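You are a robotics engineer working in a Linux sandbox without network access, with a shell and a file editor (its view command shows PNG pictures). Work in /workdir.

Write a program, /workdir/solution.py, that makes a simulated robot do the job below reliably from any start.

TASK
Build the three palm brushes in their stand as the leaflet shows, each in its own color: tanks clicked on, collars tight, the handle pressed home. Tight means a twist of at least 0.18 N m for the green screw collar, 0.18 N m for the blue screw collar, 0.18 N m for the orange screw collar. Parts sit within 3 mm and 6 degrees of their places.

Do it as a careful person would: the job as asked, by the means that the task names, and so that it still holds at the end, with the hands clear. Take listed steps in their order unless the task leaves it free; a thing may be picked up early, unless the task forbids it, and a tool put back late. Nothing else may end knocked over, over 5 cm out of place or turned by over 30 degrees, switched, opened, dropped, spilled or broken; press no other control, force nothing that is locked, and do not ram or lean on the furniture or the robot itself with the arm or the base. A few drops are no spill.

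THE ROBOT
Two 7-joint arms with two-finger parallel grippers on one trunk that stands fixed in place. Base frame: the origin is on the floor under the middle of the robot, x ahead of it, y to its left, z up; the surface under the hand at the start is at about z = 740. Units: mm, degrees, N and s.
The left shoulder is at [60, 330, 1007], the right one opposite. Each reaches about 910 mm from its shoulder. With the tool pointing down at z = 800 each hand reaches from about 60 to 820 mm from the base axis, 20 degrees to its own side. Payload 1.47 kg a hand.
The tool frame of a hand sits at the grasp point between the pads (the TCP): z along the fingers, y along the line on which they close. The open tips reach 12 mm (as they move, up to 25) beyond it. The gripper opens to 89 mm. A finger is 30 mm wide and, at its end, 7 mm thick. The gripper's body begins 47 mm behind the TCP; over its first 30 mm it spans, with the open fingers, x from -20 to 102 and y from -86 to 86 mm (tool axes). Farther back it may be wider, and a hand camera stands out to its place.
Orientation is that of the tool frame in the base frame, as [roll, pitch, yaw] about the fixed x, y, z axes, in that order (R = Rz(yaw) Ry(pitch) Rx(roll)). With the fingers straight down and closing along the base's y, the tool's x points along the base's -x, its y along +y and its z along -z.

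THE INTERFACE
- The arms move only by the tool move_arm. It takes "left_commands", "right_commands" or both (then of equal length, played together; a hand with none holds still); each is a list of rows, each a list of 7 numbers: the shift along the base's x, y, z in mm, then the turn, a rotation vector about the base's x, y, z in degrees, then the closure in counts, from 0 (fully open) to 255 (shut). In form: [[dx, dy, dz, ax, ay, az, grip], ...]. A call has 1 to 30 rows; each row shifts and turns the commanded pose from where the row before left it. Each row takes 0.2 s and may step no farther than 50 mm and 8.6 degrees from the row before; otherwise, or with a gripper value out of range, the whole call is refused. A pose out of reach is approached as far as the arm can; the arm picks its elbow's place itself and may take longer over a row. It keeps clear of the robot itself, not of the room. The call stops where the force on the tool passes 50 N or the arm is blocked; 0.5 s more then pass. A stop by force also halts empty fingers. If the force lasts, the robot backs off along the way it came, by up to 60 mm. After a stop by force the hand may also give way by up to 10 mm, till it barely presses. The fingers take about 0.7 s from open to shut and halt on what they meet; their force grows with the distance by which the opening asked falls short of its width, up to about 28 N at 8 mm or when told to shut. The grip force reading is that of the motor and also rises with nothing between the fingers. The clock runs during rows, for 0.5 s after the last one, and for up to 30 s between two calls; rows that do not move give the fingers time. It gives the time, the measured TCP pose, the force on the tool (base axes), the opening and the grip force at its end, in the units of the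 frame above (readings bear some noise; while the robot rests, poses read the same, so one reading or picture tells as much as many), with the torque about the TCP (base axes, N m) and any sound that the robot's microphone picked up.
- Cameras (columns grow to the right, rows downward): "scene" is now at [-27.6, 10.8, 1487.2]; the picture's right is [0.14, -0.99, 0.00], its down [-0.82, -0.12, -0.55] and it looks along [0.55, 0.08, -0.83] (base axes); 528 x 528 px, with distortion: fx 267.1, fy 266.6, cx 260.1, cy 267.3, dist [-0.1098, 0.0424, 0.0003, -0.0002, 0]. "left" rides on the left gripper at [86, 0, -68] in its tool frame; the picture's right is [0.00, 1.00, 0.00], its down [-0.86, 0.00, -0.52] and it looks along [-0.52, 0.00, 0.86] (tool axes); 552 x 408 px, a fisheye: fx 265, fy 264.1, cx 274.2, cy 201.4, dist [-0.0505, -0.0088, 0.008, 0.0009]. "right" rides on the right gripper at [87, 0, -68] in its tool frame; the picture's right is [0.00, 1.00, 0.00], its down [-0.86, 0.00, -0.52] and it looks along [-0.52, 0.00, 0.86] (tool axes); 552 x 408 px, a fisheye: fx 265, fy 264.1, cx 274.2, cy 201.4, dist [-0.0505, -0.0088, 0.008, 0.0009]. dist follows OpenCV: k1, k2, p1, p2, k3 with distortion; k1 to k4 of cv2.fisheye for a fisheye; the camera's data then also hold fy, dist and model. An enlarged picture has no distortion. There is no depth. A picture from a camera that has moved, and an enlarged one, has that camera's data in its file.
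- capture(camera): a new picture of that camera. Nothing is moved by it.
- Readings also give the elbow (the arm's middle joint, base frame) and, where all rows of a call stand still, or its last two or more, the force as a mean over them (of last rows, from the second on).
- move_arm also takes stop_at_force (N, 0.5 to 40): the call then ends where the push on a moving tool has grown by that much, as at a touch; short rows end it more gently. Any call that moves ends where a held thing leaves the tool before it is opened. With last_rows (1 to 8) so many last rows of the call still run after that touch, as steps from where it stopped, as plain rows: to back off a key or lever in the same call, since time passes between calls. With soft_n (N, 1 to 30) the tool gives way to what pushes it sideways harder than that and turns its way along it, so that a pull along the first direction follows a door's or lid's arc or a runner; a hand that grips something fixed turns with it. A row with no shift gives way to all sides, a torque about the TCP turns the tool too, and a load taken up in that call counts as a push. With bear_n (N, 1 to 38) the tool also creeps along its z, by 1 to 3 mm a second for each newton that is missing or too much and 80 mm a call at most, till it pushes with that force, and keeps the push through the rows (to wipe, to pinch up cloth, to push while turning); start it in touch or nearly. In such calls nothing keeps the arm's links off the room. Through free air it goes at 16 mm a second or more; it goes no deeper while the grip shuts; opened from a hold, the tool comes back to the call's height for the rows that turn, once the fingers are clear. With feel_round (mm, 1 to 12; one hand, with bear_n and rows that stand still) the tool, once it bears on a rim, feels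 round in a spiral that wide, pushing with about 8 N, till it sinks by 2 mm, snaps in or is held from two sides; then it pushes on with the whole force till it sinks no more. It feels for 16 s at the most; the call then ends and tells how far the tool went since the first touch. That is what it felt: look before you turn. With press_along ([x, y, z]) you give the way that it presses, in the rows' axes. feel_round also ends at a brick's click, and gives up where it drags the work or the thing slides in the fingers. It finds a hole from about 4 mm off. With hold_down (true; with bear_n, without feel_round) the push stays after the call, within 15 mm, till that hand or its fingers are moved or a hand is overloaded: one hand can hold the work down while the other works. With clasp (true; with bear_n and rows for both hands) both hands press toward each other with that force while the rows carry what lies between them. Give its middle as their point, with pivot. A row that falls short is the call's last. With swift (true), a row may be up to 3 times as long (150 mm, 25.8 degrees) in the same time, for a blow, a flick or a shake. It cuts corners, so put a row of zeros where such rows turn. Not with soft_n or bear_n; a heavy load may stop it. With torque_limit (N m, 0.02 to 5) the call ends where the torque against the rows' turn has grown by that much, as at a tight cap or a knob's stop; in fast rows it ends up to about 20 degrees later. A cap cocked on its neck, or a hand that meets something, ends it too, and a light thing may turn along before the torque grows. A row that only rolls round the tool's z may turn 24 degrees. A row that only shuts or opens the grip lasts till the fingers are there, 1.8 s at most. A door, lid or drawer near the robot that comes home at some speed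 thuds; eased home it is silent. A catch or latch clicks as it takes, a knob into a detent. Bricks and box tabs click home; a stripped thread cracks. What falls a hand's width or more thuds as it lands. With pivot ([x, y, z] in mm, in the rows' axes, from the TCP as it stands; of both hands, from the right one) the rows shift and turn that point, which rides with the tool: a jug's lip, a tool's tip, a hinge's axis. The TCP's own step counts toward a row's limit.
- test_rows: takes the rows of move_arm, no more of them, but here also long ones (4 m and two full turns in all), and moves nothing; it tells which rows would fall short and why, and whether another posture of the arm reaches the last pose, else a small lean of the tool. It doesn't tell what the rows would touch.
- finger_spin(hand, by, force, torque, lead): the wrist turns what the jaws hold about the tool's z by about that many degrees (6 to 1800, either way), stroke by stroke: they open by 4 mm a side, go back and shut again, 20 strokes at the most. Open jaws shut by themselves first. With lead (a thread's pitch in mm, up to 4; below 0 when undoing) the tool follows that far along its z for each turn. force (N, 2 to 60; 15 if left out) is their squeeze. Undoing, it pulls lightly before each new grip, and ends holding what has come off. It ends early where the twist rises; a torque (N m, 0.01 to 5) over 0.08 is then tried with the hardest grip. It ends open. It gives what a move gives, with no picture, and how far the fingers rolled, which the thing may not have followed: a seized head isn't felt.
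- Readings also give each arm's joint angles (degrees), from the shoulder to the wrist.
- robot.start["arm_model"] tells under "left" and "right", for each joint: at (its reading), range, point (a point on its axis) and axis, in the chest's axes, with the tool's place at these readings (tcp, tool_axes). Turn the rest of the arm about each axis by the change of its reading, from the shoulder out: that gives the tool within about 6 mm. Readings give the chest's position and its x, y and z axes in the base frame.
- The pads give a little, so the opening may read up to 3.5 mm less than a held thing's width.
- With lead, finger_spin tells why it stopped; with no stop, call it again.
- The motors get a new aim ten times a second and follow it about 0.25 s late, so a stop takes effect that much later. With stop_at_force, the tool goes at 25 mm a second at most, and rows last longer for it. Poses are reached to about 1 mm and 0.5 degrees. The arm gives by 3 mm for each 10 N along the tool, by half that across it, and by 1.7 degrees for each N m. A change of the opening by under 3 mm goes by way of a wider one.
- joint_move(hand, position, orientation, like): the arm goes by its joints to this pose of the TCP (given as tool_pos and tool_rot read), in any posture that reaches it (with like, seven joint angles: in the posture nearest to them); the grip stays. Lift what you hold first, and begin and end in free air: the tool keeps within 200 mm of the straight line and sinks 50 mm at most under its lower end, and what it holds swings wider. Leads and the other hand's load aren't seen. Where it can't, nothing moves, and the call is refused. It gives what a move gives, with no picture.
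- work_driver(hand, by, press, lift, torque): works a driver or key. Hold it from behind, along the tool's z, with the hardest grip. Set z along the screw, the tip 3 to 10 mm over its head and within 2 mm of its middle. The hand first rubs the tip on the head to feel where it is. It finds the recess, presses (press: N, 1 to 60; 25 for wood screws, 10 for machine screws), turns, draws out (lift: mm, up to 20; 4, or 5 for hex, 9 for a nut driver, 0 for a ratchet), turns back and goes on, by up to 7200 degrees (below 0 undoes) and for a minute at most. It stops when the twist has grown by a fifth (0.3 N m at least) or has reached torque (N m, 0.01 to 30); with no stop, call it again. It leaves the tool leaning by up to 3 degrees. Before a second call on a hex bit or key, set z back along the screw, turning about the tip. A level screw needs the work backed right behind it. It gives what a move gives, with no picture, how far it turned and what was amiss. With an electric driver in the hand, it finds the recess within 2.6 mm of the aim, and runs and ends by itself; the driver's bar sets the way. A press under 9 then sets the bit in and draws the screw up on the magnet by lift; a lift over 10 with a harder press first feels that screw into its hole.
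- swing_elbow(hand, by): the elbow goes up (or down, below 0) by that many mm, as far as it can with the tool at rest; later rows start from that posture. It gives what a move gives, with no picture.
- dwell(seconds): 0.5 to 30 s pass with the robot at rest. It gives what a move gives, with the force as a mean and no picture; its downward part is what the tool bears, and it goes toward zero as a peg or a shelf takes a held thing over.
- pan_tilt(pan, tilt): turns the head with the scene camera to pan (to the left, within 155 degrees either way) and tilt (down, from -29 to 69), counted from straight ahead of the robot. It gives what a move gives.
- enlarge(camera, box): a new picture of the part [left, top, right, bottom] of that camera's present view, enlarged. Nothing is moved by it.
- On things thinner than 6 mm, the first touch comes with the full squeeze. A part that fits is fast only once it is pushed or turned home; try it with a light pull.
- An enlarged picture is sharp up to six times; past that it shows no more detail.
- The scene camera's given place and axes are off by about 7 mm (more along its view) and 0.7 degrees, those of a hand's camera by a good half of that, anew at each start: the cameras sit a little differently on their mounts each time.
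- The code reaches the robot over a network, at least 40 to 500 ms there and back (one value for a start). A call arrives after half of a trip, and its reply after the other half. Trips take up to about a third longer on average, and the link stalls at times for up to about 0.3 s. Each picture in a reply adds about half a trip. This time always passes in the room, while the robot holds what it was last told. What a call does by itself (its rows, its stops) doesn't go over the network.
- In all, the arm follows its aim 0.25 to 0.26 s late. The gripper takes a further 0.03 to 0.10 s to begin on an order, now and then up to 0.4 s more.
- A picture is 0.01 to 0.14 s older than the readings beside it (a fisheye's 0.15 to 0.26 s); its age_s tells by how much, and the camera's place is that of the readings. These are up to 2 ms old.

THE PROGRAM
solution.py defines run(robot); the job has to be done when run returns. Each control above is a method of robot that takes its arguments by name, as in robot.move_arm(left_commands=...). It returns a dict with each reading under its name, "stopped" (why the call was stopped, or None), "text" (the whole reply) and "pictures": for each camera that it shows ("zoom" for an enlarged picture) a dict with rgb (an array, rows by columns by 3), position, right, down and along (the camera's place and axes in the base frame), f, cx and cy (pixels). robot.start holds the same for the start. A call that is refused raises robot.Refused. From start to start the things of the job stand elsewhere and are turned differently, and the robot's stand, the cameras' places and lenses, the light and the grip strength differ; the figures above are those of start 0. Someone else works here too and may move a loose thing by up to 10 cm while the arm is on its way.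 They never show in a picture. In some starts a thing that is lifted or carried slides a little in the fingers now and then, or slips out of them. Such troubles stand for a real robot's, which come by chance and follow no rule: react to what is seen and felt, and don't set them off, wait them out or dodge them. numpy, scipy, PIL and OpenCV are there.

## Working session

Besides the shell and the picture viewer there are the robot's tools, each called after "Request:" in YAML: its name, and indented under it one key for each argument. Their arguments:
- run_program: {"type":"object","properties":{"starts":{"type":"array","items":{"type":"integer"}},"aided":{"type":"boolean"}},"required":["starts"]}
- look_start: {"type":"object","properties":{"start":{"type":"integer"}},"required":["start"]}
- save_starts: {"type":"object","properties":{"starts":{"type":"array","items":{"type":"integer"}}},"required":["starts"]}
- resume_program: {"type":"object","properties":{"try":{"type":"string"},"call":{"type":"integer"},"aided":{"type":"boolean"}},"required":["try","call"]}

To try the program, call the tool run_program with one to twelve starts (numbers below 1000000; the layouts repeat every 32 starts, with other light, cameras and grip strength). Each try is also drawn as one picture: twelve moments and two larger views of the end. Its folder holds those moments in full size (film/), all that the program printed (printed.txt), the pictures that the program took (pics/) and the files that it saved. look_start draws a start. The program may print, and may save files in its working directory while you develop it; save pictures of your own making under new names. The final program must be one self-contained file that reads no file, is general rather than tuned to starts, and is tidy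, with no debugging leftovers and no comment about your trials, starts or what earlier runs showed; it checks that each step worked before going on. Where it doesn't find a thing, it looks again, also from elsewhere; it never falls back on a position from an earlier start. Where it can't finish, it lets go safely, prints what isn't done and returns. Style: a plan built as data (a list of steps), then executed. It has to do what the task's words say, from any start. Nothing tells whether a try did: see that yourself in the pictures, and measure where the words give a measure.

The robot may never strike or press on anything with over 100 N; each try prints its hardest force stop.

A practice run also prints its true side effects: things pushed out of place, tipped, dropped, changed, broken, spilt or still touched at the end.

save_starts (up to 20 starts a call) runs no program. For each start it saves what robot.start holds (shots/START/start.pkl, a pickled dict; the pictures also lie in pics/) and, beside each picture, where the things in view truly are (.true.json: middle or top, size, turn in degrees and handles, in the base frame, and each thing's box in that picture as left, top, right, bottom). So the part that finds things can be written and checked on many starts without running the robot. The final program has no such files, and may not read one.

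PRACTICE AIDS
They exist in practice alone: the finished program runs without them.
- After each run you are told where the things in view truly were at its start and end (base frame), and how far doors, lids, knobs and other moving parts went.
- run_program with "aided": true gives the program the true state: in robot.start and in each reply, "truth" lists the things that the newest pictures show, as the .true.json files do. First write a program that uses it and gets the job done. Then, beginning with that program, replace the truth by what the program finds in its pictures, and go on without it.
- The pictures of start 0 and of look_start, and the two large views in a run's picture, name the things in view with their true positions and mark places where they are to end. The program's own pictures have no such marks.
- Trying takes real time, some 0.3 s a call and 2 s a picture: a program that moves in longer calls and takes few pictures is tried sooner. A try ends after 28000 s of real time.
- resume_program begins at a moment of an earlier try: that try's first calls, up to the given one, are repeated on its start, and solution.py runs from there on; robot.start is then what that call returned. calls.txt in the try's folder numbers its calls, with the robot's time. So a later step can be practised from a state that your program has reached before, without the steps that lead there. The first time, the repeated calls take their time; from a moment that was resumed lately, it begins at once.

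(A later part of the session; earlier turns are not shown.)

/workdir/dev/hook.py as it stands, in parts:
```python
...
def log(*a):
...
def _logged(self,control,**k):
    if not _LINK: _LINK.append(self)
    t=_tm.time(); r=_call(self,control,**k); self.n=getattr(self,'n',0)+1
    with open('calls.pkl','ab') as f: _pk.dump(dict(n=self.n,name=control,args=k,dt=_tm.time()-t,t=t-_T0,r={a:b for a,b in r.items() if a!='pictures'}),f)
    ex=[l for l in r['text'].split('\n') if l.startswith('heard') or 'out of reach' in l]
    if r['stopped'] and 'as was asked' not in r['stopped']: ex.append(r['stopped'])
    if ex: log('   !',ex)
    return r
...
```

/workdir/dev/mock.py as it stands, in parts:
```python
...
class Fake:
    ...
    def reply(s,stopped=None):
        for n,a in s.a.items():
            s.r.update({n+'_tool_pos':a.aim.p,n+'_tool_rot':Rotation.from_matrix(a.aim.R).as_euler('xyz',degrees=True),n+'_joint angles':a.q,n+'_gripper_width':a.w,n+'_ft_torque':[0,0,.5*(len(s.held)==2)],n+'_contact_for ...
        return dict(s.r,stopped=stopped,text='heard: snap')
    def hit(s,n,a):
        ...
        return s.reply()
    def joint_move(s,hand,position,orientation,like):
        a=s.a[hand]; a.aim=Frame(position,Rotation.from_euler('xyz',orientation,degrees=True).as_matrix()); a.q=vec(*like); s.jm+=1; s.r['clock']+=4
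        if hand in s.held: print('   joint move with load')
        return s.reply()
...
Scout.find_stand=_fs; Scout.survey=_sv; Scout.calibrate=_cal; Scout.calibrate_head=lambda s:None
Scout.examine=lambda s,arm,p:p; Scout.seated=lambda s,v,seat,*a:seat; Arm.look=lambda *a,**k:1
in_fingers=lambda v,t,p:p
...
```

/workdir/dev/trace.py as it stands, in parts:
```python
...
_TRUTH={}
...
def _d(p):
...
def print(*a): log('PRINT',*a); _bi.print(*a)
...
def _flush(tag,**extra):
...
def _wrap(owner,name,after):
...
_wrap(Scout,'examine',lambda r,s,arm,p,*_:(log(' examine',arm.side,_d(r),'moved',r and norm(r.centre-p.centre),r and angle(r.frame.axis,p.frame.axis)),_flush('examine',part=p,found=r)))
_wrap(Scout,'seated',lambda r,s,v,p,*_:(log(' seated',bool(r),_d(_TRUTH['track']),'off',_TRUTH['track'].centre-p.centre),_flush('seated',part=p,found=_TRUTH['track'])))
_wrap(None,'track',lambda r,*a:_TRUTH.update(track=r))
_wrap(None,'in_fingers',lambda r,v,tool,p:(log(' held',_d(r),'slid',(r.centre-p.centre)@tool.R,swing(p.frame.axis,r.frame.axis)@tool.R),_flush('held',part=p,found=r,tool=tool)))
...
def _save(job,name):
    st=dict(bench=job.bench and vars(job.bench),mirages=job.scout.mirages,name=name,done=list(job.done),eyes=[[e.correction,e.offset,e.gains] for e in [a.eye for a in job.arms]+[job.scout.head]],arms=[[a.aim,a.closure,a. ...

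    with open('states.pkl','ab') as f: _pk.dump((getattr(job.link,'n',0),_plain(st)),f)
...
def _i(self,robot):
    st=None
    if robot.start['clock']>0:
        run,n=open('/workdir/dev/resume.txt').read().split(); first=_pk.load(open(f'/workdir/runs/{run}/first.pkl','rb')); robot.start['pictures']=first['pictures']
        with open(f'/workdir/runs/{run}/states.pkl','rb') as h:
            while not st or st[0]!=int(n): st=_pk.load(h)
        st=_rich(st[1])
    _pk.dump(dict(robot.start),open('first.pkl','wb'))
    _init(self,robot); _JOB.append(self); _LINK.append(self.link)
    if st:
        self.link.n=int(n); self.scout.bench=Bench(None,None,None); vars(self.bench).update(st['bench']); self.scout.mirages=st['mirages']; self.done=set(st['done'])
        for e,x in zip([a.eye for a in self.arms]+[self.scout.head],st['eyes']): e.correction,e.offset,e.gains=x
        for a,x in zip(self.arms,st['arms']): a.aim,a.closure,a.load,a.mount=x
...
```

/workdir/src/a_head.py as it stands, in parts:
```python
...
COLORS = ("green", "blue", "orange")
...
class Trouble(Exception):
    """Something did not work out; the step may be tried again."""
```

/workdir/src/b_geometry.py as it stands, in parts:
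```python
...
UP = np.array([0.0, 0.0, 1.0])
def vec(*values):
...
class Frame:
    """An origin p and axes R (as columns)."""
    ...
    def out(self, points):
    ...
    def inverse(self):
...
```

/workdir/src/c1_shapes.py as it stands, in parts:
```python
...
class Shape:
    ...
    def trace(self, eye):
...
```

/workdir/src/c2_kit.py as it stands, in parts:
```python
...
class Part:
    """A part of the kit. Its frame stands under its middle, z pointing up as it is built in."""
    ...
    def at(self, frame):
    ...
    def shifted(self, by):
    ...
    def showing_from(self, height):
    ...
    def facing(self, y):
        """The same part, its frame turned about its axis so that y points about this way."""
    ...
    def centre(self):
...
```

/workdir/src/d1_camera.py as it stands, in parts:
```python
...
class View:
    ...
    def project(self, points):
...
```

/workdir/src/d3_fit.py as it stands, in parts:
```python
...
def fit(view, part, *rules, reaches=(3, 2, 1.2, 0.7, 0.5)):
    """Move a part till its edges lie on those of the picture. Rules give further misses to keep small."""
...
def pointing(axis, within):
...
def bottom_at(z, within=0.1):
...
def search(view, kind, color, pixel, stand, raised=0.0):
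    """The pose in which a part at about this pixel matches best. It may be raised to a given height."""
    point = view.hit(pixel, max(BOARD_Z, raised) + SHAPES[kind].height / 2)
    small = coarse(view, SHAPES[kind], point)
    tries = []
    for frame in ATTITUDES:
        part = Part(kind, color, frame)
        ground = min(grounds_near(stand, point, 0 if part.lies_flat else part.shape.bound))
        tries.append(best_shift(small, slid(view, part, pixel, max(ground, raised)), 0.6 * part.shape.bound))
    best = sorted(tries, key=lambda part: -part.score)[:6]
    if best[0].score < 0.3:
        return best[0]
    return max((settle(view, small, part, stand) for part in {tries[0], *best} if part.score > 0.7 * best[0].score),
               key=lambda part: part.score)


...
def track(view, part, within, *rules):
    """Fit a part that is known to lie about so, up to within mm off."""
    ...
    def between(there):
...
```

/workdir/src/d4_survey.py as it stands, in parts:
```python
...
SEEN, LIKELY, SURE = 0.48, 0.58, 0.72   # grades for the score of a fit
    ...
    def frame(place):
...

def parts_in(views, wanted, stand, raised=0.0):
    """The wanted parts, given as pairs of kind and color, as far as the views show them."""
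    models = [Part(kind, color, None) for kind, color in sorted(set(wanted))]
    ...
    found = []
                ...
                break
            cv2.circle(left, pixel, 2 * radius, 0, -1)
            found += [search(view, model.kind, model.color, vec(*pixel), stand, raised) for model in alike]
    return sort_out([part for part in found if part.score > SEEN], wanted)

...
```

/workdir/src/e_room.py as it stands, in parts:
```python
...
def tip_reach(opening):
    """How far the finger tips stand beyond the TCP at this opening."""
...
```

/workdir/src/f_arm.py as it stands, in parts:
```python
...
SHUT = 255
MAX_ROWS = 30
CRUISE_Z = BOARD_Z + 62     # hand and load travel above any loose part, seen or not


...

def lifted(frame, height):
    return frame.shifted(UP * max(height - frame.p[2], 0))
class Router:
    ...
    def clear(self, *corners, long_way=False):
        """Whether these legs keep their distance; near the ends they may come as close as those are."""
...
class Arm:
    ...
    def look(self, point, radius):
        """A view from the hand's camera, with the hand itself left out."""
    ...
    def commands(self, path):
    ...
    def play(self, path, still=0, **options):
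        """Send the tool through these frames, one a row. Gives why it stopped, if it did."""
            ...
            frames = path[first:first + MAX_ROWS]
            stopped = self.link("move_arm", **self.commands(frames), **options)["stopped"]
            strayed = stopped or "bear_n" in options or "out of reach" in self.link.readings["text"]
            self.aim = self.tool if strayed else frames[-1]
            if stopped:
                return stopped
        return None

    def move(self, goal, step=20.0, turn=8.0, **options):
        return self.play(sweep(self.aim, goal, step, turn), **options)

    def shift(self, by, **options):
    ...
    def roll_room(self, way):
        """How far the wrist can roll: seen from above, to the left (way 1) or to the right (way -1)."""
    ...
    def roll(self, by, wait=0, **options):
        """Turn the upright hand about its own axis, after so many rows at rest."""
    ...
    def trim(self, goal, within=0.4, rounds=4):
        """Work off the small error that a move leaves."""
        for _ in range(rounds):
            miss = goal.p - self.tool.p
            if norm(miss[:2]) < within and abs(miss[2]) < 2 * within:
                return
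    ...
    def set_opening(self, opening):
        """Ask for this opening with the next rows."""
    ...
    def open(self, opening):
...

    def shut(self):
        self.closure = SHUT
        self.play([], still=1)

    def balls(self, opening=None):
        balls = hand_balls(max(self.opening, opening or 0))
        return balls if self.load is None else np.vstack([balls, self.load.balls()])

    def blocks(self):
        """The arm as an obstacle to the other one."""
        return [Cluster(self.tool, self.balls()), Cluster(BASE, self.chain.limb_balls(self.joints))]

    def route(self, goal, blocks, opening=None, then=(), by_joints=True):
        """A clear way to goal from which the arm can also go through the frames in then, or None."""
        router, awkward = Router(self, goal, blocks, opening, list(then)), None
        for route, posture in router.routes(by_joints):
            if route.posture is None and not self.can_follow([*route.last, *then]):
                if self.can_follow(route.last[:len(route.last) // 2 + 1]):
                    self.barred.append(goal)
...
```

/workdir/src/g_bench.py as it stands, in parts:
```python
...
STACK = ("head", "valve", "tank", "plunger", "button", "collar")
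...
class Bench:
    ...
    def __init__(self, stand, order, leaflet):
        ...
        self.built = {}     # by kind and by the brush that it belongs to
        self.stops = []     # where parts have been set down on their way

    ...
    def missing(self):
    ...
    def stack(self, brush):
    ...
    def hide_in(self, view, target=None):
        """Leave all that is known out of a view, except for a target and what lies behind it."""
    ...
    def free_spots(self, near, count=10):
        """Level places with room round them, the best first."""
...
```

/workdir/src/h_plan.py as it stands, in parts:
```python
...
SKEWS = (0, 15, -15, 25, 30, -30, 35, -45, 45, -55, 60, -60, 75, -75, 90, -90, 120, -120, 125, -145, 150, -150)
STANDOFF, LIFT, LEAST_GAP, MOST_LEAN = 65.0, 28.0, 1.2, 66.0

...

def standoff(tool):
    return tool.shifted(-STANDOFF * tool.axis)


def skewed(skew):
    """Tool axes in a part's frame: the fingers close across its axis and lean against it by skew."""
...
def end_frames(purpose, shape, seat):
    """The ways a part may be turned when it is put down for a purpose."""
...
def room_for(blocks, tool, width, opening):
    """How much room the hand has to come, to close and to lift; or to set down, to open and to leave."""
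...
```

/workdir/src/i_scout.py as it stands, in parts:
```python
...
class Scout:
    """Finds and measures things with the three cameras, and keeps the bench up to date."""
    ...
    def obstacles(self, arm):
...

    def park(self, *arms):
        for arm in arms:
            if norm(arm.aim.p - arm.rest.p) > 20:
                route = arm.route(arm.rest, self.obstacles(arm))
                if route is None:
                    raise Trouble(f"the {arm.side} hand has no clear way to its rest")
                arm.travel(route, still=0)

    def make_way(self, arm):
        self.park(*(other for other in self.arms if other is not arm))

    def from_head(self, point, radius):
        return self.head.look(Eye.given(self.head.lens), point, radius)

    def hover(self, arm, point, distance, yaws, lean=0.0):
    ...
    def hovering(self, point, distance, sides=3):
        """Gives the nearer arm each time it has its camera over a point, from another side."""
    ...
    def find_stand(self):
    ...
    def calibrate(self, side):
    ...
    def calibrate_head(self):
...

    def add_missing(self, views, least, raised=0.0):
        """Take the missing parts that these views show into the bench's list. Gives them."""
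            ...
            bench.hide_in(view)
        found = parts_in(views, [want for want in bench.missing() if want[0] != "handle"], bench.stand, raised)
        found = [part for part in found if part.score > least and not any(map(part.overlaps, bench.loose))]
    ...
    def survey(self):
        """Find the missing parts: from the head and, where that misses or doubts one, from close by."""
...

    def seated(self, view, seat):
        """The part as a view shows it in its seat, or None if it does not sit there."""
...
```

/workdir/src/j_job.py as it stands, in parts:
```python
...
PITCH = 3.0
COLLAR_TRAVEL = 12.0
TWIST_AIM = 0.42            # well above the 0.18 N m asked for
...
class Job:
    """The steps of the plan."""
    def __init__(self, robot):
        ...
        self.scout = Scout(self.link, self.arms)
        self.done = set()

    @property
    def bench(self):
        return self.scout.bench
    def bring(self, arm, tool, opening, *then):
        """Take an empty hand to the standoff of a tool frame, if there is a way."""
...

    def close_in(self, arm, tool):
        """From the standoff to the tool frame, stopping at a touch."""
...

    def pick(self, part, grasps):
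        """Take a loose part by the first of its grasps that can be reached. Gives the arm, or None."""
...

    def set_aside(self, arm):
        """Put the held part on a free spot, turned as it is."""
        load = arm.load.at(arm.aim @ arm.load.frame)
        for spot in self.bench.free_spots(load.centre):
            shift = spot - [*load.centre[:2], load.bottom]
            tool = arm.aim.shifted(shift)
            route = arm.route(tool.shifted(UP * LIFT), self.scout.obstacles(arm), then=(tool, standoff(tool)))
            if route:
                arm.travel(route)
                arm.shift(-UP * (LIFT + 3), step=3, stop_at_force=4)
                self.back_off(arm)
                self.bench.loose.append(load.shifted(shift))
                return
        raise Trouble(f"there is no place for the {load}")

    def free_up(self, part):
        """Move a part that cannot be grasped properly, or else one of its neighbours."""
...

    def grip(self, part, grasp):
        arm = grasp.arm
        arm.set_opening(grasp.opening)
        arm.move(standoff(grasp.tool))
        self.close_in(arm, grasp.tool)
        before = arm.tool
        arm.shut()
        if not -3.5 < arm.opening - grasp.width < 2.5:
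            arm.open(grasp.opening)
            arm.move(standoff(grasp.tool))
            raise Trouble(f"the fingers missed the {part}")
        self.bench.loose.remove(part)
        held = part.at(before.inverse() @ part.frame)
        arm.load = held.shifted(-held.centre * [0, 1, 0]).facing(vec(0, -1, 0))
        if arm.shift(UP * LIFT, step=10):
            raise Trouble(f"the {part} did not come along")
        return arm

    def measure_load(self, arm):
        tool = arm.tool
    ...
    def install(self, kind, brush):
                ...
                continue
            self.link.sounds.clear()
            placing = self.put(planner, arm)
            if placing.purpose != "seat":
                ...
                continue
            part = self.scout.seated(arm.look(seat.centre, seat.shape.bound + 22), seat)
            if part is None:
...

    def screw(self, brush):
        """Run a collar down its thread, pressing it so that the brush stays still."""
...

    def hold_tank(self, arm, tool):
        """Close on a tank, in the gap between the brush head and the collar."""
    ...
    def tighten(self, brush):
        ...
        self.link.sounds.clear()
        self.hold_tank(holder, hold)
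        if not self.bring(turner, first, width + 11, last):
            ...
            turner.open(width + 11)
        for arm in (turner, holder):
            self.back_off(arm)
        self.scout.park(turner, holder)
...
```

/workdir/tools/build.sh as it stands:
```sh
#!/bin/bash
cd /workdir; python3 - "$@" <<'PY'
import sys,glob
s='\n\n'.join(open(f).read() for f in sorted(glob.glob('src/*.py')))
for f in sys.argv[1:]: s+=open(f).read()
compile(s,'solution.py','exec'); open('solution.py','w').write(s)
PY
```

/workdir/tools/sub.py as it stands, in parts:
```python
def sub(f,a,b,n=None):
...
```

```bash
cd /workdir && python3 - <<'E'
exec(open('tools/sub.py').read())
sub('src/f_arm.py','''            stopped = self.link("move_arm", **self.commands(frames), **options)["stopped"]
            strayed = stopped or "bear_n" in options or "out of reach" in self.link.readings["text"]
            self.aim = self.tool if strayed else frames[-1]
''','''            reply = self.link("move_arm", **self.commands(frames), **options)
            stopped = OUT_OF_REACH if OUT_OF_REACH in reply["text"] else reply["stopped"]
            self.aim = self.tool if stopped or "bear_n" in options else frames[-1]
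''')
sub('src/f_arm.py','MAX_ROWS = 30\n','MAX_ROWS = 30\nOUT_OF_REACH = "out of reach"\n')
sub('src/f_arm.py','''        if stopped:
            raise Trouble(f"the {self.side} hand did not arrive: {stopped}")
        if norm(self.tool.p - route.last[-1].p) > (6 if still else 25):
            self.barred.append(route.last[-1])
            raise Trouble(f"the {self.side} hand fell short")
''','''        if stopped == OUT_OF_REACH:
            self.barred.append(route.last[-1])
        if stopped:
            raise Trouble(f"the {self.side} hand did not arrive: {stopped}")
''')
sub('src/f_arm.py','''        """Work off the small error that a move leaves."""
        for _ in range(rounds):
            miss = goal.p - self.tool.p
''','''        """Work off the small error that a move leaves; with a load, the error at its foot."""
        point = self.load.frame.p if self.load else np.zeros(3)
        for _ in range(rounds):
            miss = goal.out(point) - self.tool.out(point)
''')
sub('src/f_arm.py','''    def shut(self):
        self.closure = SHUT
        self.play([], still=1)
''','''    def shut(self):
        self.closure = SHUT
        self.play([], still=1)

    def close_in(self, tool):
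        """Go the last stretch to a tool frame, stopping at a touch."""
        self.engaged = True
        if self.move(tool, step=5, stop_at_force=5, still=1):
            raise Trouble(f"the {self.side} hand met something")
        self.trim(tool, within=0.7)

    def back_off(self, still=0):
        """Let go and draw the fingers back."""
        if self.closure == SHUT:
            self.open(self.opening + 10)
        self.move(standoff(self.aim), still=still)
        self.engaged = False
''')
sub('src/h_plan.py','''def standoff(tool):
    return tool.shifted(-STANDOFF * tool.axis)


''','')
sub('src/h_plan.py','STANDOFF, LIFT, LEAST_GAP, MOST_LEAN = 65.0, 28.0, 1.2, 66.0','LIFT, LEAST_GAP, MOST_LEAN = 28.0, 1.2, 66.0')
sub('src/f_arm.py','''def lifted(frame''','''def standoff(tool):
    return tool.shifted(-STANDOFF * tool.axis)


def lifted(frame''')
sub('src/f_arm.py','OUT_OF_REACH = "out of reach"\n','OUT_OF_REACH = "out of reach"\nSTANDOFF = 65.0\n')

# ---- bench
sub('src/g_bench.py','''        self.stops = []     # where''','''        self.clicked = set()
        self.stops = []     # where''')

# ---- scout
between('src/i_scout.py','    def park','    def make_way','''    def park(self, *arms):
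        for arm in arms:
            for _ in range(4):
                if norm(arm.aim.p - arm.rest.p) < 20:
                    break
                route = arm.route(arm.rest, self.obstacles(arm))
                if route:
                    arm.travel(route, still=0)
                else:
                    arm.shift(UP * 40, step=5, stop_at_force=8)
            else:
                raise Trouble(f"the {arm.side} hand has no clear way to its rest")

''')
between('src/i_scout.py','    def seated',None,'''    def seated(self, arm, seat):
        """The part as a hand's camera sees it in its seat, or None if it does not sit there."""
        view = arm.look(seat.centre, seat.shape.bound + 22)
        self.bench.hide_in(view, seat)
        part = track(view, seat.showing_from(seat.fitting.shows), 4, pointing(UP, 1.5), bottom_at(seat.bottom))
        free = fit(view, part, pointing(UP, 6), bottom_at(seat.bottom, 5), reaches=(2, 1.2, 0.7, 0.5))
        level_enough = free.tilt < 4.5 or seat.shape.radius < 10
        if (part.score > 0.45 and norm(part.centre - seat.centre) < 4 and level_enough
                and abs(free.centre[2] - seat.centre[2]) < 3):
            return seat.shifted((part.centre - seat.centre) * [1, 1, 0])
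        return None

    def look_at_seat(self, seat):
        sightings = (self.seated(arm, seat) for arm in self.hovering(seat.centre, 190 + seat.shape.height / 2))
        return next(filter(None, sightings), None)

    def inspect(self, brush):
        """See how far a brush is really built, and whether its next part lies askew on it."""
        bench = self.bench
        for kind in STACK[len(bench.stack(brush))::-1]:
            known = bench.built.pop((kind, brush), None)
            part = self.look_at_seat(known or bench.seat(kind, brush))
            if part:
                bench.built[kind, brush] = part
                return
            seat = bench.seat(kind, brush)
            if (kind, seat.color) in bench.missing() and self.find_askew(seat):
                return

    def find_askew(self, seat):
        """Whether a part is found on its seat without sitting in it; it then counts as loose."""
        for arm in self.hovering(seat.centre, 200, sides=2):
            view = arm.look(seat.centre, seat.shape.bound + 30)
            self.bench.hide_in(view, seat)
            part = max((search(view, seat.kind, seat.color, view.project(seat.centre + UP * up), self.bench.stand,
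                               seat.bottom + up) for up in (0, seat.fitting.mouth - seat.bottom)),
                       key=lambda part: part.score)
            if part.score > LIKELY and part.bottom > seat.bottom - 4:
                self.bench.loose.append(part)
                return True
        return False
''')
sub('src/i_scout.py','''    def add_missing(self, views, least, raised=0.0):''','''    def add_missing(self, views, least):''')
sub('src/i_scout.py','''!= "handle"], bench.stand, raised)''','''!= "handle"], bench.stand)''')
sub('src/d4_survey.py','def parts_in(views, wanted, stand, raised=0.0):','def parts_in(views, wanted, stand):')
sub('src/d4_survey.py','vec(*pixel), stand, raised) for','vec(*pixel), stand) for')
sub('src/d3_fit.py','''        part = Part(kind, color, frame)
        ground''','''        part = Part(kind, color, frame, shows_from=0 if raised else None)
        ground''')

# ---- job
J='src/j_job.py'
sub(J,'COLLAR_TRAVEL = 12.0','COLLAR_TRAVEL = 5.0')
between(J,'    def close_in','    def pick','')
s=open(J).read()
import re
s=re.sub(r'self\.close_in\((\w+), ',r'\1.close_in(',s)
s=re.sub(r'self\.back_off\((\w+)(, )?',r'\1.back_off(',s)
open(J,'w').write(s)
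between(J,'    def set_aside','    def free_up','''    def set_aside(self, arm):
        """Put the held part on a free spot, turned as it is, or else back where it came from."""
        load = arm.load.at(arm.aim @ arm.load.frame)
        tools = [arm.aim.shifted(spot - [*load.centre[:2], load.bottom]) for spot in self.bench.free_spots(load.centre)]
        for tool in tools * load.shape.round + [self.taken_at]:
            route = arm.route(tool.shifted(UP * LIFT), self.scout.obstacles(arm), then=(tool, standoff(tool)))
            if route:
                arm.travel(route)
                arm.trim(tool.shifted(UP * LIFT))
                arm.shift(-UP * (LIFT + 3), step=3, stop_at_force=4)
                self.bench.loose.append(arm.load.at(arm.tool @ arm.load.frame))
                return arm.back_off()
        raise Trouble(f"there is no place for the {load}")

''')
between(J,'    def grip','    def measure_load','''    def grip(self, part, grasp):
        arm = grasp.arm
        arm.set_opening(grasp.opening)
        arm.move(standoff(grasp.tool))
        arm.close_in(grasp.tool)
        self.taken_at = arm.tool
        arm.shut()
        if not -3.5 < arm.opening - grasp.width < 2.5:
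            arm.open(grasp.opening)
            raise Trouble(f"the fingers missed the {part}")
        self.bench.loose.remove(part)
        held = part.at(self.taken_at.inverse() @ part.frame)
        arm.load = held.shifted(-held.centre * [0, 1, 0]).facing(vec(0, -1, 0))
        if arm.shift(UP * LIFT, step=10):
            raise Trouble(f"the {part} did not come along")
        arm.engaged = False
        return arm

''')
sub(J,'''        self.done = set()

''','''        self.done = set()
        self.taken_at = None    # the tool's frame where the last part was picked up

''')
sub(J,'''            self.link.sounds.clear()
            placing''','''            placing''')
sub(J,'self.scout.seated(arm.look(seat.centre, seat.shape.bound + 22), seat)','self.scout.seated(arm, seat)')
between(J,'    def screw','    def hold_tank','''    def reach_over(self, part):
        """Bring the open fingers of the nearer hand down on both sides of a part in the stand."""
        band = part.fitting.bands[0]
        place = part.frame.p + UP * (max(band.low + 3, band.high - 18) + tip_reach(band.width))
        for arm in sorted(self.arms, key=lambda arm: norm(part.centre - arm.shoulder)):
            self.scout.make_way(arm)
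            tools = [Frame(place, axes @ skewed(0)) for axes in end_frames("seat", part.shape, part)]
            for tool in sorted(tools, key=arm.effort):
                if (room_for(self.bench.blocks(), tool, band.width + 4, band.width + 10) > 0
                        and self.bring(arm, tool, band.width + 10)):
                    arm.close_in(tool)
                    return arm, tool
        raise Trouble(f"the {part} is out of reach")

    def press(self, part):
        """Grip a part in the stand and push it down."""
        arm, _ = self.reach_over(part)
        arm.shut()
        arm.shift(-UP * 14, step=2, stop_at_force=PRESS_FORCE, still=1)
        arm.back_off(still=3)
        return arm

    def click(self, brush):
        """Press a tank on again that has not been heard to snap, or that has popped off since."""
        top = [part for part in self.bench.stack(brush) if part.kind in ("tank", "collar")][-1]
        if not self.scout.seated(self.press(top), top):
            raise Trouble(f"the {brush} tank does not click on")
        self.bench.clicked.add(brush)

    def screw(self, brush):
        """Run a collar down its thread, pressing it so that the brush stays still."""
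        collar = self.bench.built["collar", brush]
        down = collar.shifted(UP * (collar.fitting.seat - COLLAR_TRAVEL - collar.bottom))
        width, travel = collar.fitting.bands[0].width, collar.bottom - down.bottom
        arm, grip = self.reach_over(collar)
        turned = 0
        while turned < travel / PITCH * 360 + 60:
            arm.roll(arm.roll_room(1))
            arm.trim(Frame(grip.p - UP * min(turned / 360 * PITCH, travel), arm.aim.R), within=0.6)
            arm.shut()
            if abs(arm.opening - width) > 2.5:
                raise Trouble(f"the fingers missed the {collar}")
            stroke = arm.roll_room(-1)
            if arm.roll(-stroke, wait=3, bear_n=5):
                raise Trouble(f"the {collar} does not turn")
            turned += stroke
            arm.open(width + 10)
        arm.roll(arm.roll_room(1) / 2)
        arm.back_off(still=3)
        self.bench.built["collar", brush] = down
        if not self.scout.seated(arm, down):
            self.bench.built["collar", brush] = collar
            raise Trouble(f"the {collar} did not go down")

''')
sub(J,'''        self.link.sounds.clear()
        self.hold_tank''','''        self.hold_tank''')
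between(J,'''        for arm in (turner, holder):
''',None,'''        turner.back_off()
        holder.back_off(still=2)
        seated = self.scout.seated(turner, collar)
        self.scout.park(turner, holder)
        if twist < TWIST_AIM or not seated:
            raise Trouble(f"the {collar} did not get tight")

    def clear_hands(self):
        """Put down what the hands hold and take them out of the way."""
        arms = sorted(self.arms, key=lambda arm: -arm.aim.p[2])
        for arm in arms:
            if arm.load and arm.play([], still=3) is None and arm.opening < 6:
                arm.open(20)
            if arm.load:
                self.set_aside(arm)
            elif arm.engaged:
                arm.back_off()
        self.scout.park(*arms)

    def recover(self, step):
        """Clear the hands after trouble, and look at the brushes if a part is unaccounted for."""
        self.clear_hands()
        if step.brush and (self.bench.missing() or step.action is not Job.install):
            self.scout.inspect(step.brush)

    def is_done(self, step):
        if step.action is Job.install:
            return bool(self.bench) and step.arguments in self.bench.built
        if step.action is Job.click:
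            return bool(self.bench) and step.brush in self.bench.clicked
        return step in self.done

    def do(self, step):
        self.link.sounds.clear()
        try:
            step.action(self, *step.arguments)
            self.done.add(step)
        finally:
            if step.brush and self.link.sounds:
                self.bench.clicked -= {step.brush}
                self.bench.clicked |= {step.brush} if self.link.sounds[-1] == "snap" else set()


# ------------------------------------------------------------------ the plan

ATTEMPTS = 6


class Step(namedtuple("Step", "words action arguments", defaults=[()])):
    def __str__(self):
        return self.words.format(*self.arguments)

    @property
    def brush(self):
        return next((argument for argument in self.arguments if argument in COLORS), None)

    def needs(self, earlier):
        return None in (self.brush, earlier.brush) or self.brush == earlier.brush


PLAN = [
    Step("find the stand", lambda job: job.scout.find_stand()),
    Step("calibrate the left camera", lambda job: job.scout.calibrate("left")),
    Step("calibrate the right camera", lambda job: job.scout.calibrate("right")),
    Step("calibrate the head camera", lambda job: job.scout.calibrate_head()),
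    Step("survey the parts", lambda job: job.scout.survey()),
    *(Step("put in the {} of the {} brush", Job.install, (kind, brush)) for kind in STACK[:3] for brush in COLORS),
    *(Step("click on the {} tank", Job.click, (brush,)) for brush in COLORS),
    *(Step("put in the {} of the {} brush", Job.install, (kind, brush)) for kind in STACK[3:] for brush in COLORS),
    *(Step("screw down the {} collar", Job.screw, (brush,)) for brush in COLORS),
    *(Step("tighten the {} collar", Job.tighten, (brush,)) for brush in COLORS),
    Step("press the {} home", Job.install, ("handle", None)),
]


def attempt(words, action, *arguments):
    try:
        action(*arguments)
    except Trouble as trouble:
        print(f"{words}: {trouble}")
        return False
    return True


def run(robot):
    job, attempts = Job(robot), Counter()
    while True:
        left = [step for step in PLAN if not job.is_done(step)]
        step = next((step for i, step in enumerate(left)
                     if attempts[step] < ATTEMPTS and not any(map(step.needs, left[:i]))), None)
        if step is None:
            break
        attempts[step] += 1
        if not attempt(step, job.do, step) and not any(attempt("recover", job.recover, step) for _ in range(3)):
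            break
    attempt("clear the hands", job.clear_hands)
    print("Not done: " + "; ".join(map(str, left)) if left else "All three brushes are built and the handle is home.")
''')
# ---- trace
T='dev/trace.py'
sub(T,"done=list(job.done)","done=[str(s) for s in job.done]")
sub(T,"self.done=set(st['done'])","self.done={s for s in PLAN if str(s) in st['done']}")
sub(T,"vars(self.bench).update(st['bench']);","self.bench.clicked={b for k,b in st['bench']['built'] if k=='tank'}; vars(self.bench).update(st['bench']);")
sub(T,"_wrap(None,'track',","_wrap(Scout,'find_askew',lambda r,s,seat:(log(' askew',r,r and _d(s.bench.loose[-1])),_flush('askew',part=seat)))\n_wrap(None,'fit',lambda r,*a:_TRUTH.update(fit=r))\n_wrap(None,'track',")
sub(T,"'off',_TRUTH['track'].centre-p.centre)","'off',_TRUTH['track'].centre-p.centre,'free',_TRUTH['fit'].centre[2]-p.centre[2],_TRUTH['fit'].tilt)")
sub('dev/hook.py',"or 'out of reach' in l]","or 'out of reach' in l or 'fall short' in l]")
sub('dev/mock.py',"    def joint_move(s","    def test_rows(s,**k): return dict(text='every row is in reach',stopped=None)\n    def joint_move(s")
sub('dev/mock.py',"Scout.examine=","Scout.inspect=lambda *a:None; Scout.examine=")
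sub('dev/mock.py',"text='heard: snap'","text='heard: snap'*any(h[0].kind=='tank' for h in s.held.values())")
E
python3 dev/mock.py 2 3
```

```text
All three brushes are built and the handle is home.
2 [608.   -5.2   0. ] clock 768 picks 19 jm 5 cpu 26
All three brushes are built and the handle is home.
3 [608.  -14.5   0. ] clock 770 picks 19 jm 7 cpu 28
```

```bash
cd /workdir && tools/build.sh dev/hook.py dev/trace.py
```

```text
(no output)
```

Request:
run_program:
  starts: [0,39,8,11]
  aided: true

```text
start 0: the program ran to its end; ended at 1080 s after 720 calls; force stops 0; side effects: none; picture: runs/021_start0/film.png
truly, at the start (base frame, mm): green brush head middle [538.0, 224.0, 770.0], turned 96.0 degrees; soap valve middle [378.0, 51.0, 763.0], turned -29.0 degrees; soap plunger middle [434.0, -307.0, 772.0], turned 177.0 degrees; green push button middle [396.0, -193.0, 761.0], turned 85.0 degrees; blue brush head middle [603.0, 371.0, 770.0], turned 65.0 degrees; soap valve middle [664.0, 25.0, 763.0], turned 57.0 degrees; soap plunger middle [437.0, -243.0, 772.0], turned 21.0 degrees; blue push button middle [567.0, -236.0, 761.0], turned 171.0 degrees; orange brush head middle [428.0, 190.0, 770.0], turned 26.0 degrees; soap valve middle [417.0, -147.0, 763.0], turned -32.0 degrees; soap plunger middle [432.0, 3.0, 772.0], turned -56.0 degrees; orange push button middle [618.0, -347.0, 757.0], turned 52.0 degrees; green soap tank middle [387.0, 423.0, 776.0], turned 48.0 degrees; green screw collar middle [679.0, -128.0, 759.0], turned -55.0 degrees; blue soap tank middle [444.0, 498.0, 764.0], turned 130.0 degrees; blue screw collar middle [520.0, -150.0, 760.0], turned -90.0 degrees
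truly, at the end (base frame, mm): green brush head middle [569.0, 130.0, 780.0], turned 88.0 degrees; soap valve middle [568.0, 44.0, 793.0], turned -41.0 degrees; green push button middle [569.0, 130.0, 849.0], turned 102.0 degrees; blue brush head middle [568.0, 44.0, 780.0], turned 41.0 degrees; soap valve middle [569.0, 130.0, 793.0], turned 63.0 degrees; soap plunger middle [568.0, 44.0, 826.0], turned 39.0 degrees; blue push button middle [569.0, 44.0, 849.0], turned -154.0 degrees; orange brush head middle [569.0, -42.0, 780.0], turned 95.0 degrees; soap valve middle [569.0, -42.0, 793.0], turned -25.0 degrees; soap plunger middle [568.0, 130.0, 826.0], turned -45.0 degrees; orange push button middle [570.0, -42.0, 849.0], turned 141.0 degrees; green soap tank middle [569.0, 130.0, 816.0], turned 25.0 degrees; green screw collar middle [569.0, 130.0, 838.0], turned 152.0 degrees; blue soap tank middle [568.0, 44.0, 816.0], turned 125.0 degrees; blue screw collar middle [568.0, 44.0, 838.0], turned 101.0 degrees; orange soap tank middle [569.0, -42.0, 816.0], turned 115.0 degrees
put in the tank of the orange brush: joint_move was refused: it found no way there; nothing moved
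All three brushes are built and the handle is home.

start 39: the program ran to its end; ended at 1182 s after 720 calls; force stops 0; side effects: none; picture: runs/021_start39/film.png
truly, at the start (base frame, mm): green brush head middle [513.0, 391.0, 767.0], turned 179.0 degrees; soap valve middle [363.0, -64.0, 763.0], turned -179.0 degrees; soap plunger middle [421.0, -322.0, 772.0], turned -20.0 degrees; green push button middle [373.0, -263.0, 761.0], turned 30.0 degrees; blue brush head middle [447.0, 200.0, 770.0], turned -55.0 degrees; soap valve middle [386.0, 13.0, 763.0], turned -17.0 degrees; soap plunger middle [238.0, 58.0, 760.0], turned -159.0 degrees; blue push button middle [251.0, -209.0, 755.0], turned -155.0 degrees; orange brush head middle [344.0, 192.0, 770.0], turned 44.0 degrees; soap valve middle [280.0, -48.0, 763.0], turned -62.0 degrees; soap plunger middle [406.0, -397.0, 760.0], turned 99.0 degrees; orange push button middle [563.0, 18.0, 761.0], turned 6.0 degrees; green soap tank middle [481.0, 298.0, 776.0], turned 28.0 degrees; green screw collar middle [564.0, -105.0, 760.0], turned 3.0 degrees; blue soap tank middle [346.0, 285.0, 776.0], turned -63.0 degrees; blue screw collar middle [525.0, -301.0, 760.0], turned 130.0 degrees
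truly, at the end (base frame, mm): green brush head middle [460.0, 81.0, 780.0], turned 103.0 degrees; soap valve middle [460.0, -6.0, 793.0], turned 173.0 degrees; soap plunger middle [460.0, -5.0, 826.0], turned 3.0 degrees; green push button middle [460.0, 82.0, 849.0], turned 28.0 degrees; blue brush head middle [459.0, -6.0, 780.0], turned -94.0 degrees; soap valve middle [460.0, 81.0, 793.0], turned -27.0 degrees; soap plunger middle [460.0, 81.0, 826.0], turned -162.0 degrees; blue push button middle [460.0, -5.0, 849.0], turned -136.0 degrees; orange brush head middle [459.0, -91.0, 780.0], turned -2.0 degrees; soap valve middle [458.0, -91.0, 793.0], turned -134.0 degrees; soap plunger middle [459.0, -91.0, 826.0], turned 123.0 degrees; orange push button middle [459.0, -91.0, 849.0], turned -27.0 degrees; green soap tank middle [460.0, 81.0, 816.0], turned -32.0 degrees; green screw collar middle [460.0, 81.0, 838.0], turned 158.0 degrees; blue soap tank middle [459.0, -6.0, 816.0], turned -101.0 degrees; blue screw collar middle [459.0, -6.0, 838.0], turned -37.0 degrees
All three brushes are built and the handle is home.

start 8: the program ran to its end; ended at 1128 s after 770 calls; force stops 0; side effects: none; picture: runs/021_start8/film.png
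truly, at the start (base frame, mm): green brush head middle [541.0, 179.0, 770.0], turned 16.0 degrees; soap valve middle [640.0, 245.0, 763.0], turned -28.0 degrees; soap plunger middle [472.0, 157.0, 772.0], turned 32.0 degrees; green push button middle [683.0, -191.0, 757.0], turned -105.0 degrees; blue brush head middle [535.0, 297.0, 770.0], turned -107.0 degrees; soap valve middle [457.0, 233.0, 763.0], turned -156.0 degrees; soap plunger middle [389.0, -232.0, 772.0], turned -162.0 degrees; blue push button middle [487.0, -296.0, 761.0], turned -57.0 degrees; orange brush head middle [654.0, 346.0, 770.0], turned 79.0 degrees; soap valve middle [335.0, 227.0, 751.0], turned 1.0 degrees; soap plunger middle [795.0, -246.0, 749.0], turned 96.0 degrees; orange push button middle [659.0, -338.0, 761.0], turned -79.0 degrees; green soap tank middle [434.0, 357.0, 776.0], turned 117.0 degrees; green screw collar middle [584.0, -196.0, 760.0], turned -2.0 degrees; blue soap tank middle [387.0, 282.0, 776.0], turned 167.0 degrees; blue screw collar middle [683.0, -124.0, 757.0], turned -106.0 degrees
truly, at the end (base frame, mm): green brush head middle [559.0, 80.0, 780.0], turned 18.0 degrees; soap valve middle [559.0, -6.0, 793.0], turned -32.0 degrees; soap plunger middle [560.0, 80.0, 826.0], turned 27.0 degrees; green push button middle [559.0, 80.0, 849.0], turned -82.0 degrees; blue brush head middle [559.0, -6.0, 780.0], turned -127.0 degrees; soap valve middle [560.0, 80.0, 793.0], turned -165.0 degrees; soap plunger middle [559.0, -6.0, 826.0], turned -135.0 degrees; blue push button middle [559.0, -6.0, 849.0], turned -31.0 degrees; orange brush head middle [559.0, -90.0, 780.0], turned 37.0 degrees; soap valve middle [559.0, -90.0, 793.0], turned -45.0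 degrees; soap plunger middle [558.0, -90.0, 826.0], turned -96.0 degrees; orange push button middle [559.0, -90.0, 849.0], turned -48.0 degrees; green soap tank middle [559.0, 80.0, 816.0], turned 99.0 degrees; green screw collar middle [559.0, 80.0, 838.0], turned -178.0 degrees; blue soap tank middle [559.0, -6.0, 816.0], turned 161.0 degrees; blue screw collar middle [559.0, -6.0, 838.0], turned 89.0 degrees
put in the head of the green brush: the fingers missed the green head
put in the plunger of the orange brush: the right hand did not arrive: stopped in row 18 (right hand): the arm was blocked; the commanded pose is now the measured one
All three brushes are built and the handle is home.

start 11: the program ran to its end; ended at 952 s after 618 calls; force stops 0; side effects: brush collar green is still touched; picture: runs/021_start11/film.png
truly, at the start (base frame, mm): green brush head middle [566.0, 113.0, 770.0], turned -91.0 degrees; soap valve middle [321.0, 377.0, 763.0], turned -170.0 degrees; soap plunger middle [279.0, -166.0, 772.0], turned 31.0 degrees; green push button middle [253.0, -230.0, 756.0], turned -33.0 degrees; blue brush head middle [374.0, 0.0, 770.0], turned -95.0 degrees; soap valve middle [589.0, 24.0, 747.0], turned 89.0 degrees; soap plunger middle [392.0, -246.0, 772.0], turned 59.0 degrees; blue push button middle [571.0, -331.0, 761.0], turned 15.0 degrees; orange brush head middle [279.0, 190.0, 770.0], turned 93.0 degrees; soap valve middle [283.0, -15.0, 763.0], turned -68.0 degrees; soap plunger middle [581.0, -147.0, 760.0], turned -88.0 degrees; orange push button middle [566.0, -63.0, 761.0], turned 112.0 degrees; green soap tank middle [384.0, 367.0, 776.0], turned -47.0 degrees; green screw collar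 middle [258.0, -114.0, 758.0], turned 92.0 degrees; blue soap tank middle [494.0, 475.0, 764.0], turned -65.0 degrees; blue screw collar middle [390.0, -188.0, 760.0], turned -75.0 degrees
truly, at the end (base frame, mm): green brush head middle [459.0, 81.0, 780.0], turned -91.0 degrees; soap valve middle [459.0, -92.0, 793.0], turned 123.0 degrees; soap plunger middle [458.0, -5.0, 826.0], turned 74.0 degrees; green push button middle [458.0, 82.0, 849.0], turned 1.0 degrees; blue brush head middle [459.0, -6.0, 780.0], turned -106.0 degrees; soap valve middle [459.0, 81.0, 793.0], turned 120.0 degrees; soap plunger middle [458.0, -91.0, 826.0], turned 73.0 degrees; blue push button middle [458.0, -5.0, 849.0], turned 59.0 degrees; orange brush head middle [459.0, -91.0, 780.0], turned 73.0 degrees; soap valve middle [459.0, -6.0, 793.0], turned -67.0 degrees; soap plunger middle [459.0, 82.0, 826.0], turned -77.0 degrees; orange push button middle [459.0, -91.0, 849.0], turned 112.0 degrees; green soap tank middle [459.0, 81.0, 816.0], turned -76.0 degrees; green screw collar middle [256.0, -113.0, 911.0], turned 91.0 degrees; blue soap tank middle [459.0, -6.0, 816.0], turned 114.0 degrees; blue screw collar middle [390.0, -188.0, 760.0], turned -75.0 degrees
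put in the collar of the green brush: joint_move was refused: it found no way there; nothing moved
recover: joint_move was refused: it found no way there; nothing moved
recover: joint_move was refused: it found no way there; nothing moved
recover: joint_move was refused: it found no way there; nothing moved
clear the hands: joint_move was refused: it found no way there; nothing moved
Not done: put in the collar of the green brush; put in the collar of the blue brush; put in the collar of the orange brush; screw down the green collar; screw down the blue collar; screw down the orange collar; tighten the green collar; tighten the blue collar; tighten the orange collar; press the handle home
```

```bash
cd /workdir; awk '/STEP screw down the green/{p=1} p' runs/021_start0/out.txt | cut -c1-250
```

```text
#488 699s/686 STEP screw down the green collar cpu 108
#500 722s/707  roll -304.2 [559.7 131.6 858.5] [ 0.3 -0.4  4.4] 0.01 [ -23.    29.2   50.5  109.1  -27.8   54.5 -139.2] [(816.0, 10.0, 0), (840.0, 34.0, 0)]
#506 734s/729  roll -295.5 [559.4 131.8 856.6] [-2.7  1.7  6. ] 0.08 [ -17.8   26.6   44.2  109.6  -23.8   52.9 -141.1] [(816.0, -36.0, 1), (838.0, 98.0, 1)]
#511 745s/751  roll -296.6 [558.7 131.4 855.5] [-2.3 -0.1  4.7] 0.04 [ -14.5   25.2   40.2  110.   -21.    51.8 -141.1] [(816.0, 28.0, 0), (838.0, 162.0, 0)]
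#515 751s/757  seated True green collar 0.70 [559.0 131.8 838.3] t0.7 (err -1.0 -0.2 0.3 t0) off [-0.1  0.1  0.3] free 1.25 0.17
#515 751s/757 STEP screw down the blue collar cpu 109
#524 767s/778  roll -304.7 [559.6  45.2 857.9] [-1.1 -0.2  4.8] 0.03 [  -5.8   33.8   42.7   99.1  -26.6   57.5 -136.7] [(816.0, 107.0, 0), (840.0, -21.0, 0)]
#529 778s/804  roll -293.8 [559.5  45.  855.1] [-1.2  1.4  5.6] 0.06 [  -4.3   33.7   41.    98.7  -25.9   57.6 -137.4] [(816.0, 61.0, 0), (838.0, 45.0, 0)]
#534 790s/829  roll -293.4 [558.9  44.6 855.5] [-0.5  0.4  4.7] 0.04 [  -3.4   33.    39.8   99.2  -24.9   57.  -136.9] [(816.0, 128.0, 1), (839.0, 112.0, 1)]
#538 795s/836  seated True blue collar 0.63 [558.9 45.6 838.6] t1.4 (err -1.1 0.6 0.6 t0) off [-0.1 -0.   0.6] free 1.65 1.64
#538 795s/836 STEP screw down the orange collar cpu 109
#547 815s/859  roll -303.8 [559.8 -41.2 858.2] [-0.9  0.1  4.3] 0.0 [ 40.8  27.5 -12.7  99.2   7.3  54.2 136.7] []
#552 826s/887  roll -294.6 [559.2 -41.2 855.2] [-3.2 -2.2  6.5] 0.04 [ 41.1  27.6 -13.   99.5   7.7  53.7 136.9] []
#558 838s/910  roll -293.8 [559.4 -40.  855.8] [-1.6  0.4  3.7] 0.03 [ 41.4  27.7 -13.1  99.4   7.2  53.7 137.4] []
#562 844s/916  seated True orange collar 0.68 [559.4 -40.6 838.5] t1.0 off [0.4 0.7 0.5] free 1.3 0.3
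#562 844s/917 STEP tighten the green collar cpu 109
#573 858s/929  hold right 46.8 [  62.3   45.5   -4.4  101.8 -108.4   61.2  149.8] [0.1 0.1 0.2]
#588 878s/979  seated True green collar 0.71 [558.6 130.8 838.2] t0.3 (err -1.4 -0.2 0.2 t0) off [-0.4 -1.   0.2] free 1.16 0.42
#592 887s/984 STEP tighten the blue collar cpu 110
#602 903s/996  hold right 46.8 [  58.6   37.    -5.5  117.7 -117.2   61.9  158.9] [-0.6  0.  -0.1]
#617 923s/1040  seated True blue collar 0.68 [559.1 45.3 838.3] t0.8 (err -0.9 0.3 0.3 t0) off [ 0.1 -0.4  0.3] free 1.13 0.13
#621 931s/1044 STEP tighten the orange collar cpu 111
#630 947s/1055  hold left 46.6 [  35.9   37.6   18.3  120.1 -125.1   72.3  153.7] [-0.2 -0.9  0. ]
#650 973s/1115  seated True orange collar 0.68 [558.5 -41.7 838.4] t0.9 off [-0.5 -0.4  0.4] free 1.47 0.21
#654 981s/1119 STEP press the handle home cpu 112
#657 984s/1122  examine right wood handle 0.76 [519.9 -305.1 817.1] t0.1 moved 0.91 0.35
#661 992s/1127  grip right lean 0 skew 0 cost 16 w 15.9 f 27.6
#664 997s/1136  held wood handle 0.71 [613.7 44.0 870.2] t0.3 slid [-0.3 -0.5 -0.1] [ 0.2 -0.  -0. ]
#668 1006s/1144    ! ['heard: snap']
#670 1019s/1172  lower seat False [ 1.2 -1.8 38.2] F [  1.   -0.8 -11.1] lean 0
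#673 1020s/1179  held wood handle 0.51 [612.6 41.4 858.2] t1.4 slid [-0.6  0.6  6.9] [-0.4 -0.5 -0. ]
#676 1024s/1188  held wood handle 0.52 [612.4 41.9 865.5] t0.8 slid [0.3 0.2 0.1] [-0.5  0.  -0. ]
#683 1035s/1212  lower seat False [-0.6 -1.9 35.7] F [  0.3  -0.6 -10.8] lean 1
#686 1036s/1218  held wood handle 0.51 [611.2 42.1 864.0] t0.7 slid [-0.1 -0.  -0.1] [0.4 0.  0. ]
#694 1048s/1243  lower seat False [ 0.8 -1.8 36.8] F [ -1.    1.  -11.2] lean 0
#697 1049s/1247  held wood handle 0.49 [610.7 42.7 864.5] t0.7 slid [ 0.3 -0.1  0.2] [-0.  0. -0.]
#704 1060s/1272  lower seat False [-0.  -1.8 36.8] F [  0.7  -0.3 -10. ] lean 0
#707 1061s/1277  held wood handle 0.50 [610.9 41.9 863.8] t0.7 slid [0.  0.4 0. ] [-0.3  0.1 -0. ]
#710 1066s/1286    ! ['heard: pop']
#714 1072s/1293    ! ['heard: snap']
#714 1072s/1293  lower seat True [3.5 1.1 0.6] F [ 3.7 -0.9  6.5] lean 1
#715 1074s/1296    ! ['heard: pop']
#717 1076s/1300  seated True wood handle 0.71 [613.8 44.0 827.2] t1.2 off [ 2.9 -0.8  0.2] free 0.55 1.17
#719 1080s/1303 PRINT All three brushes are built and the handle is home.
```

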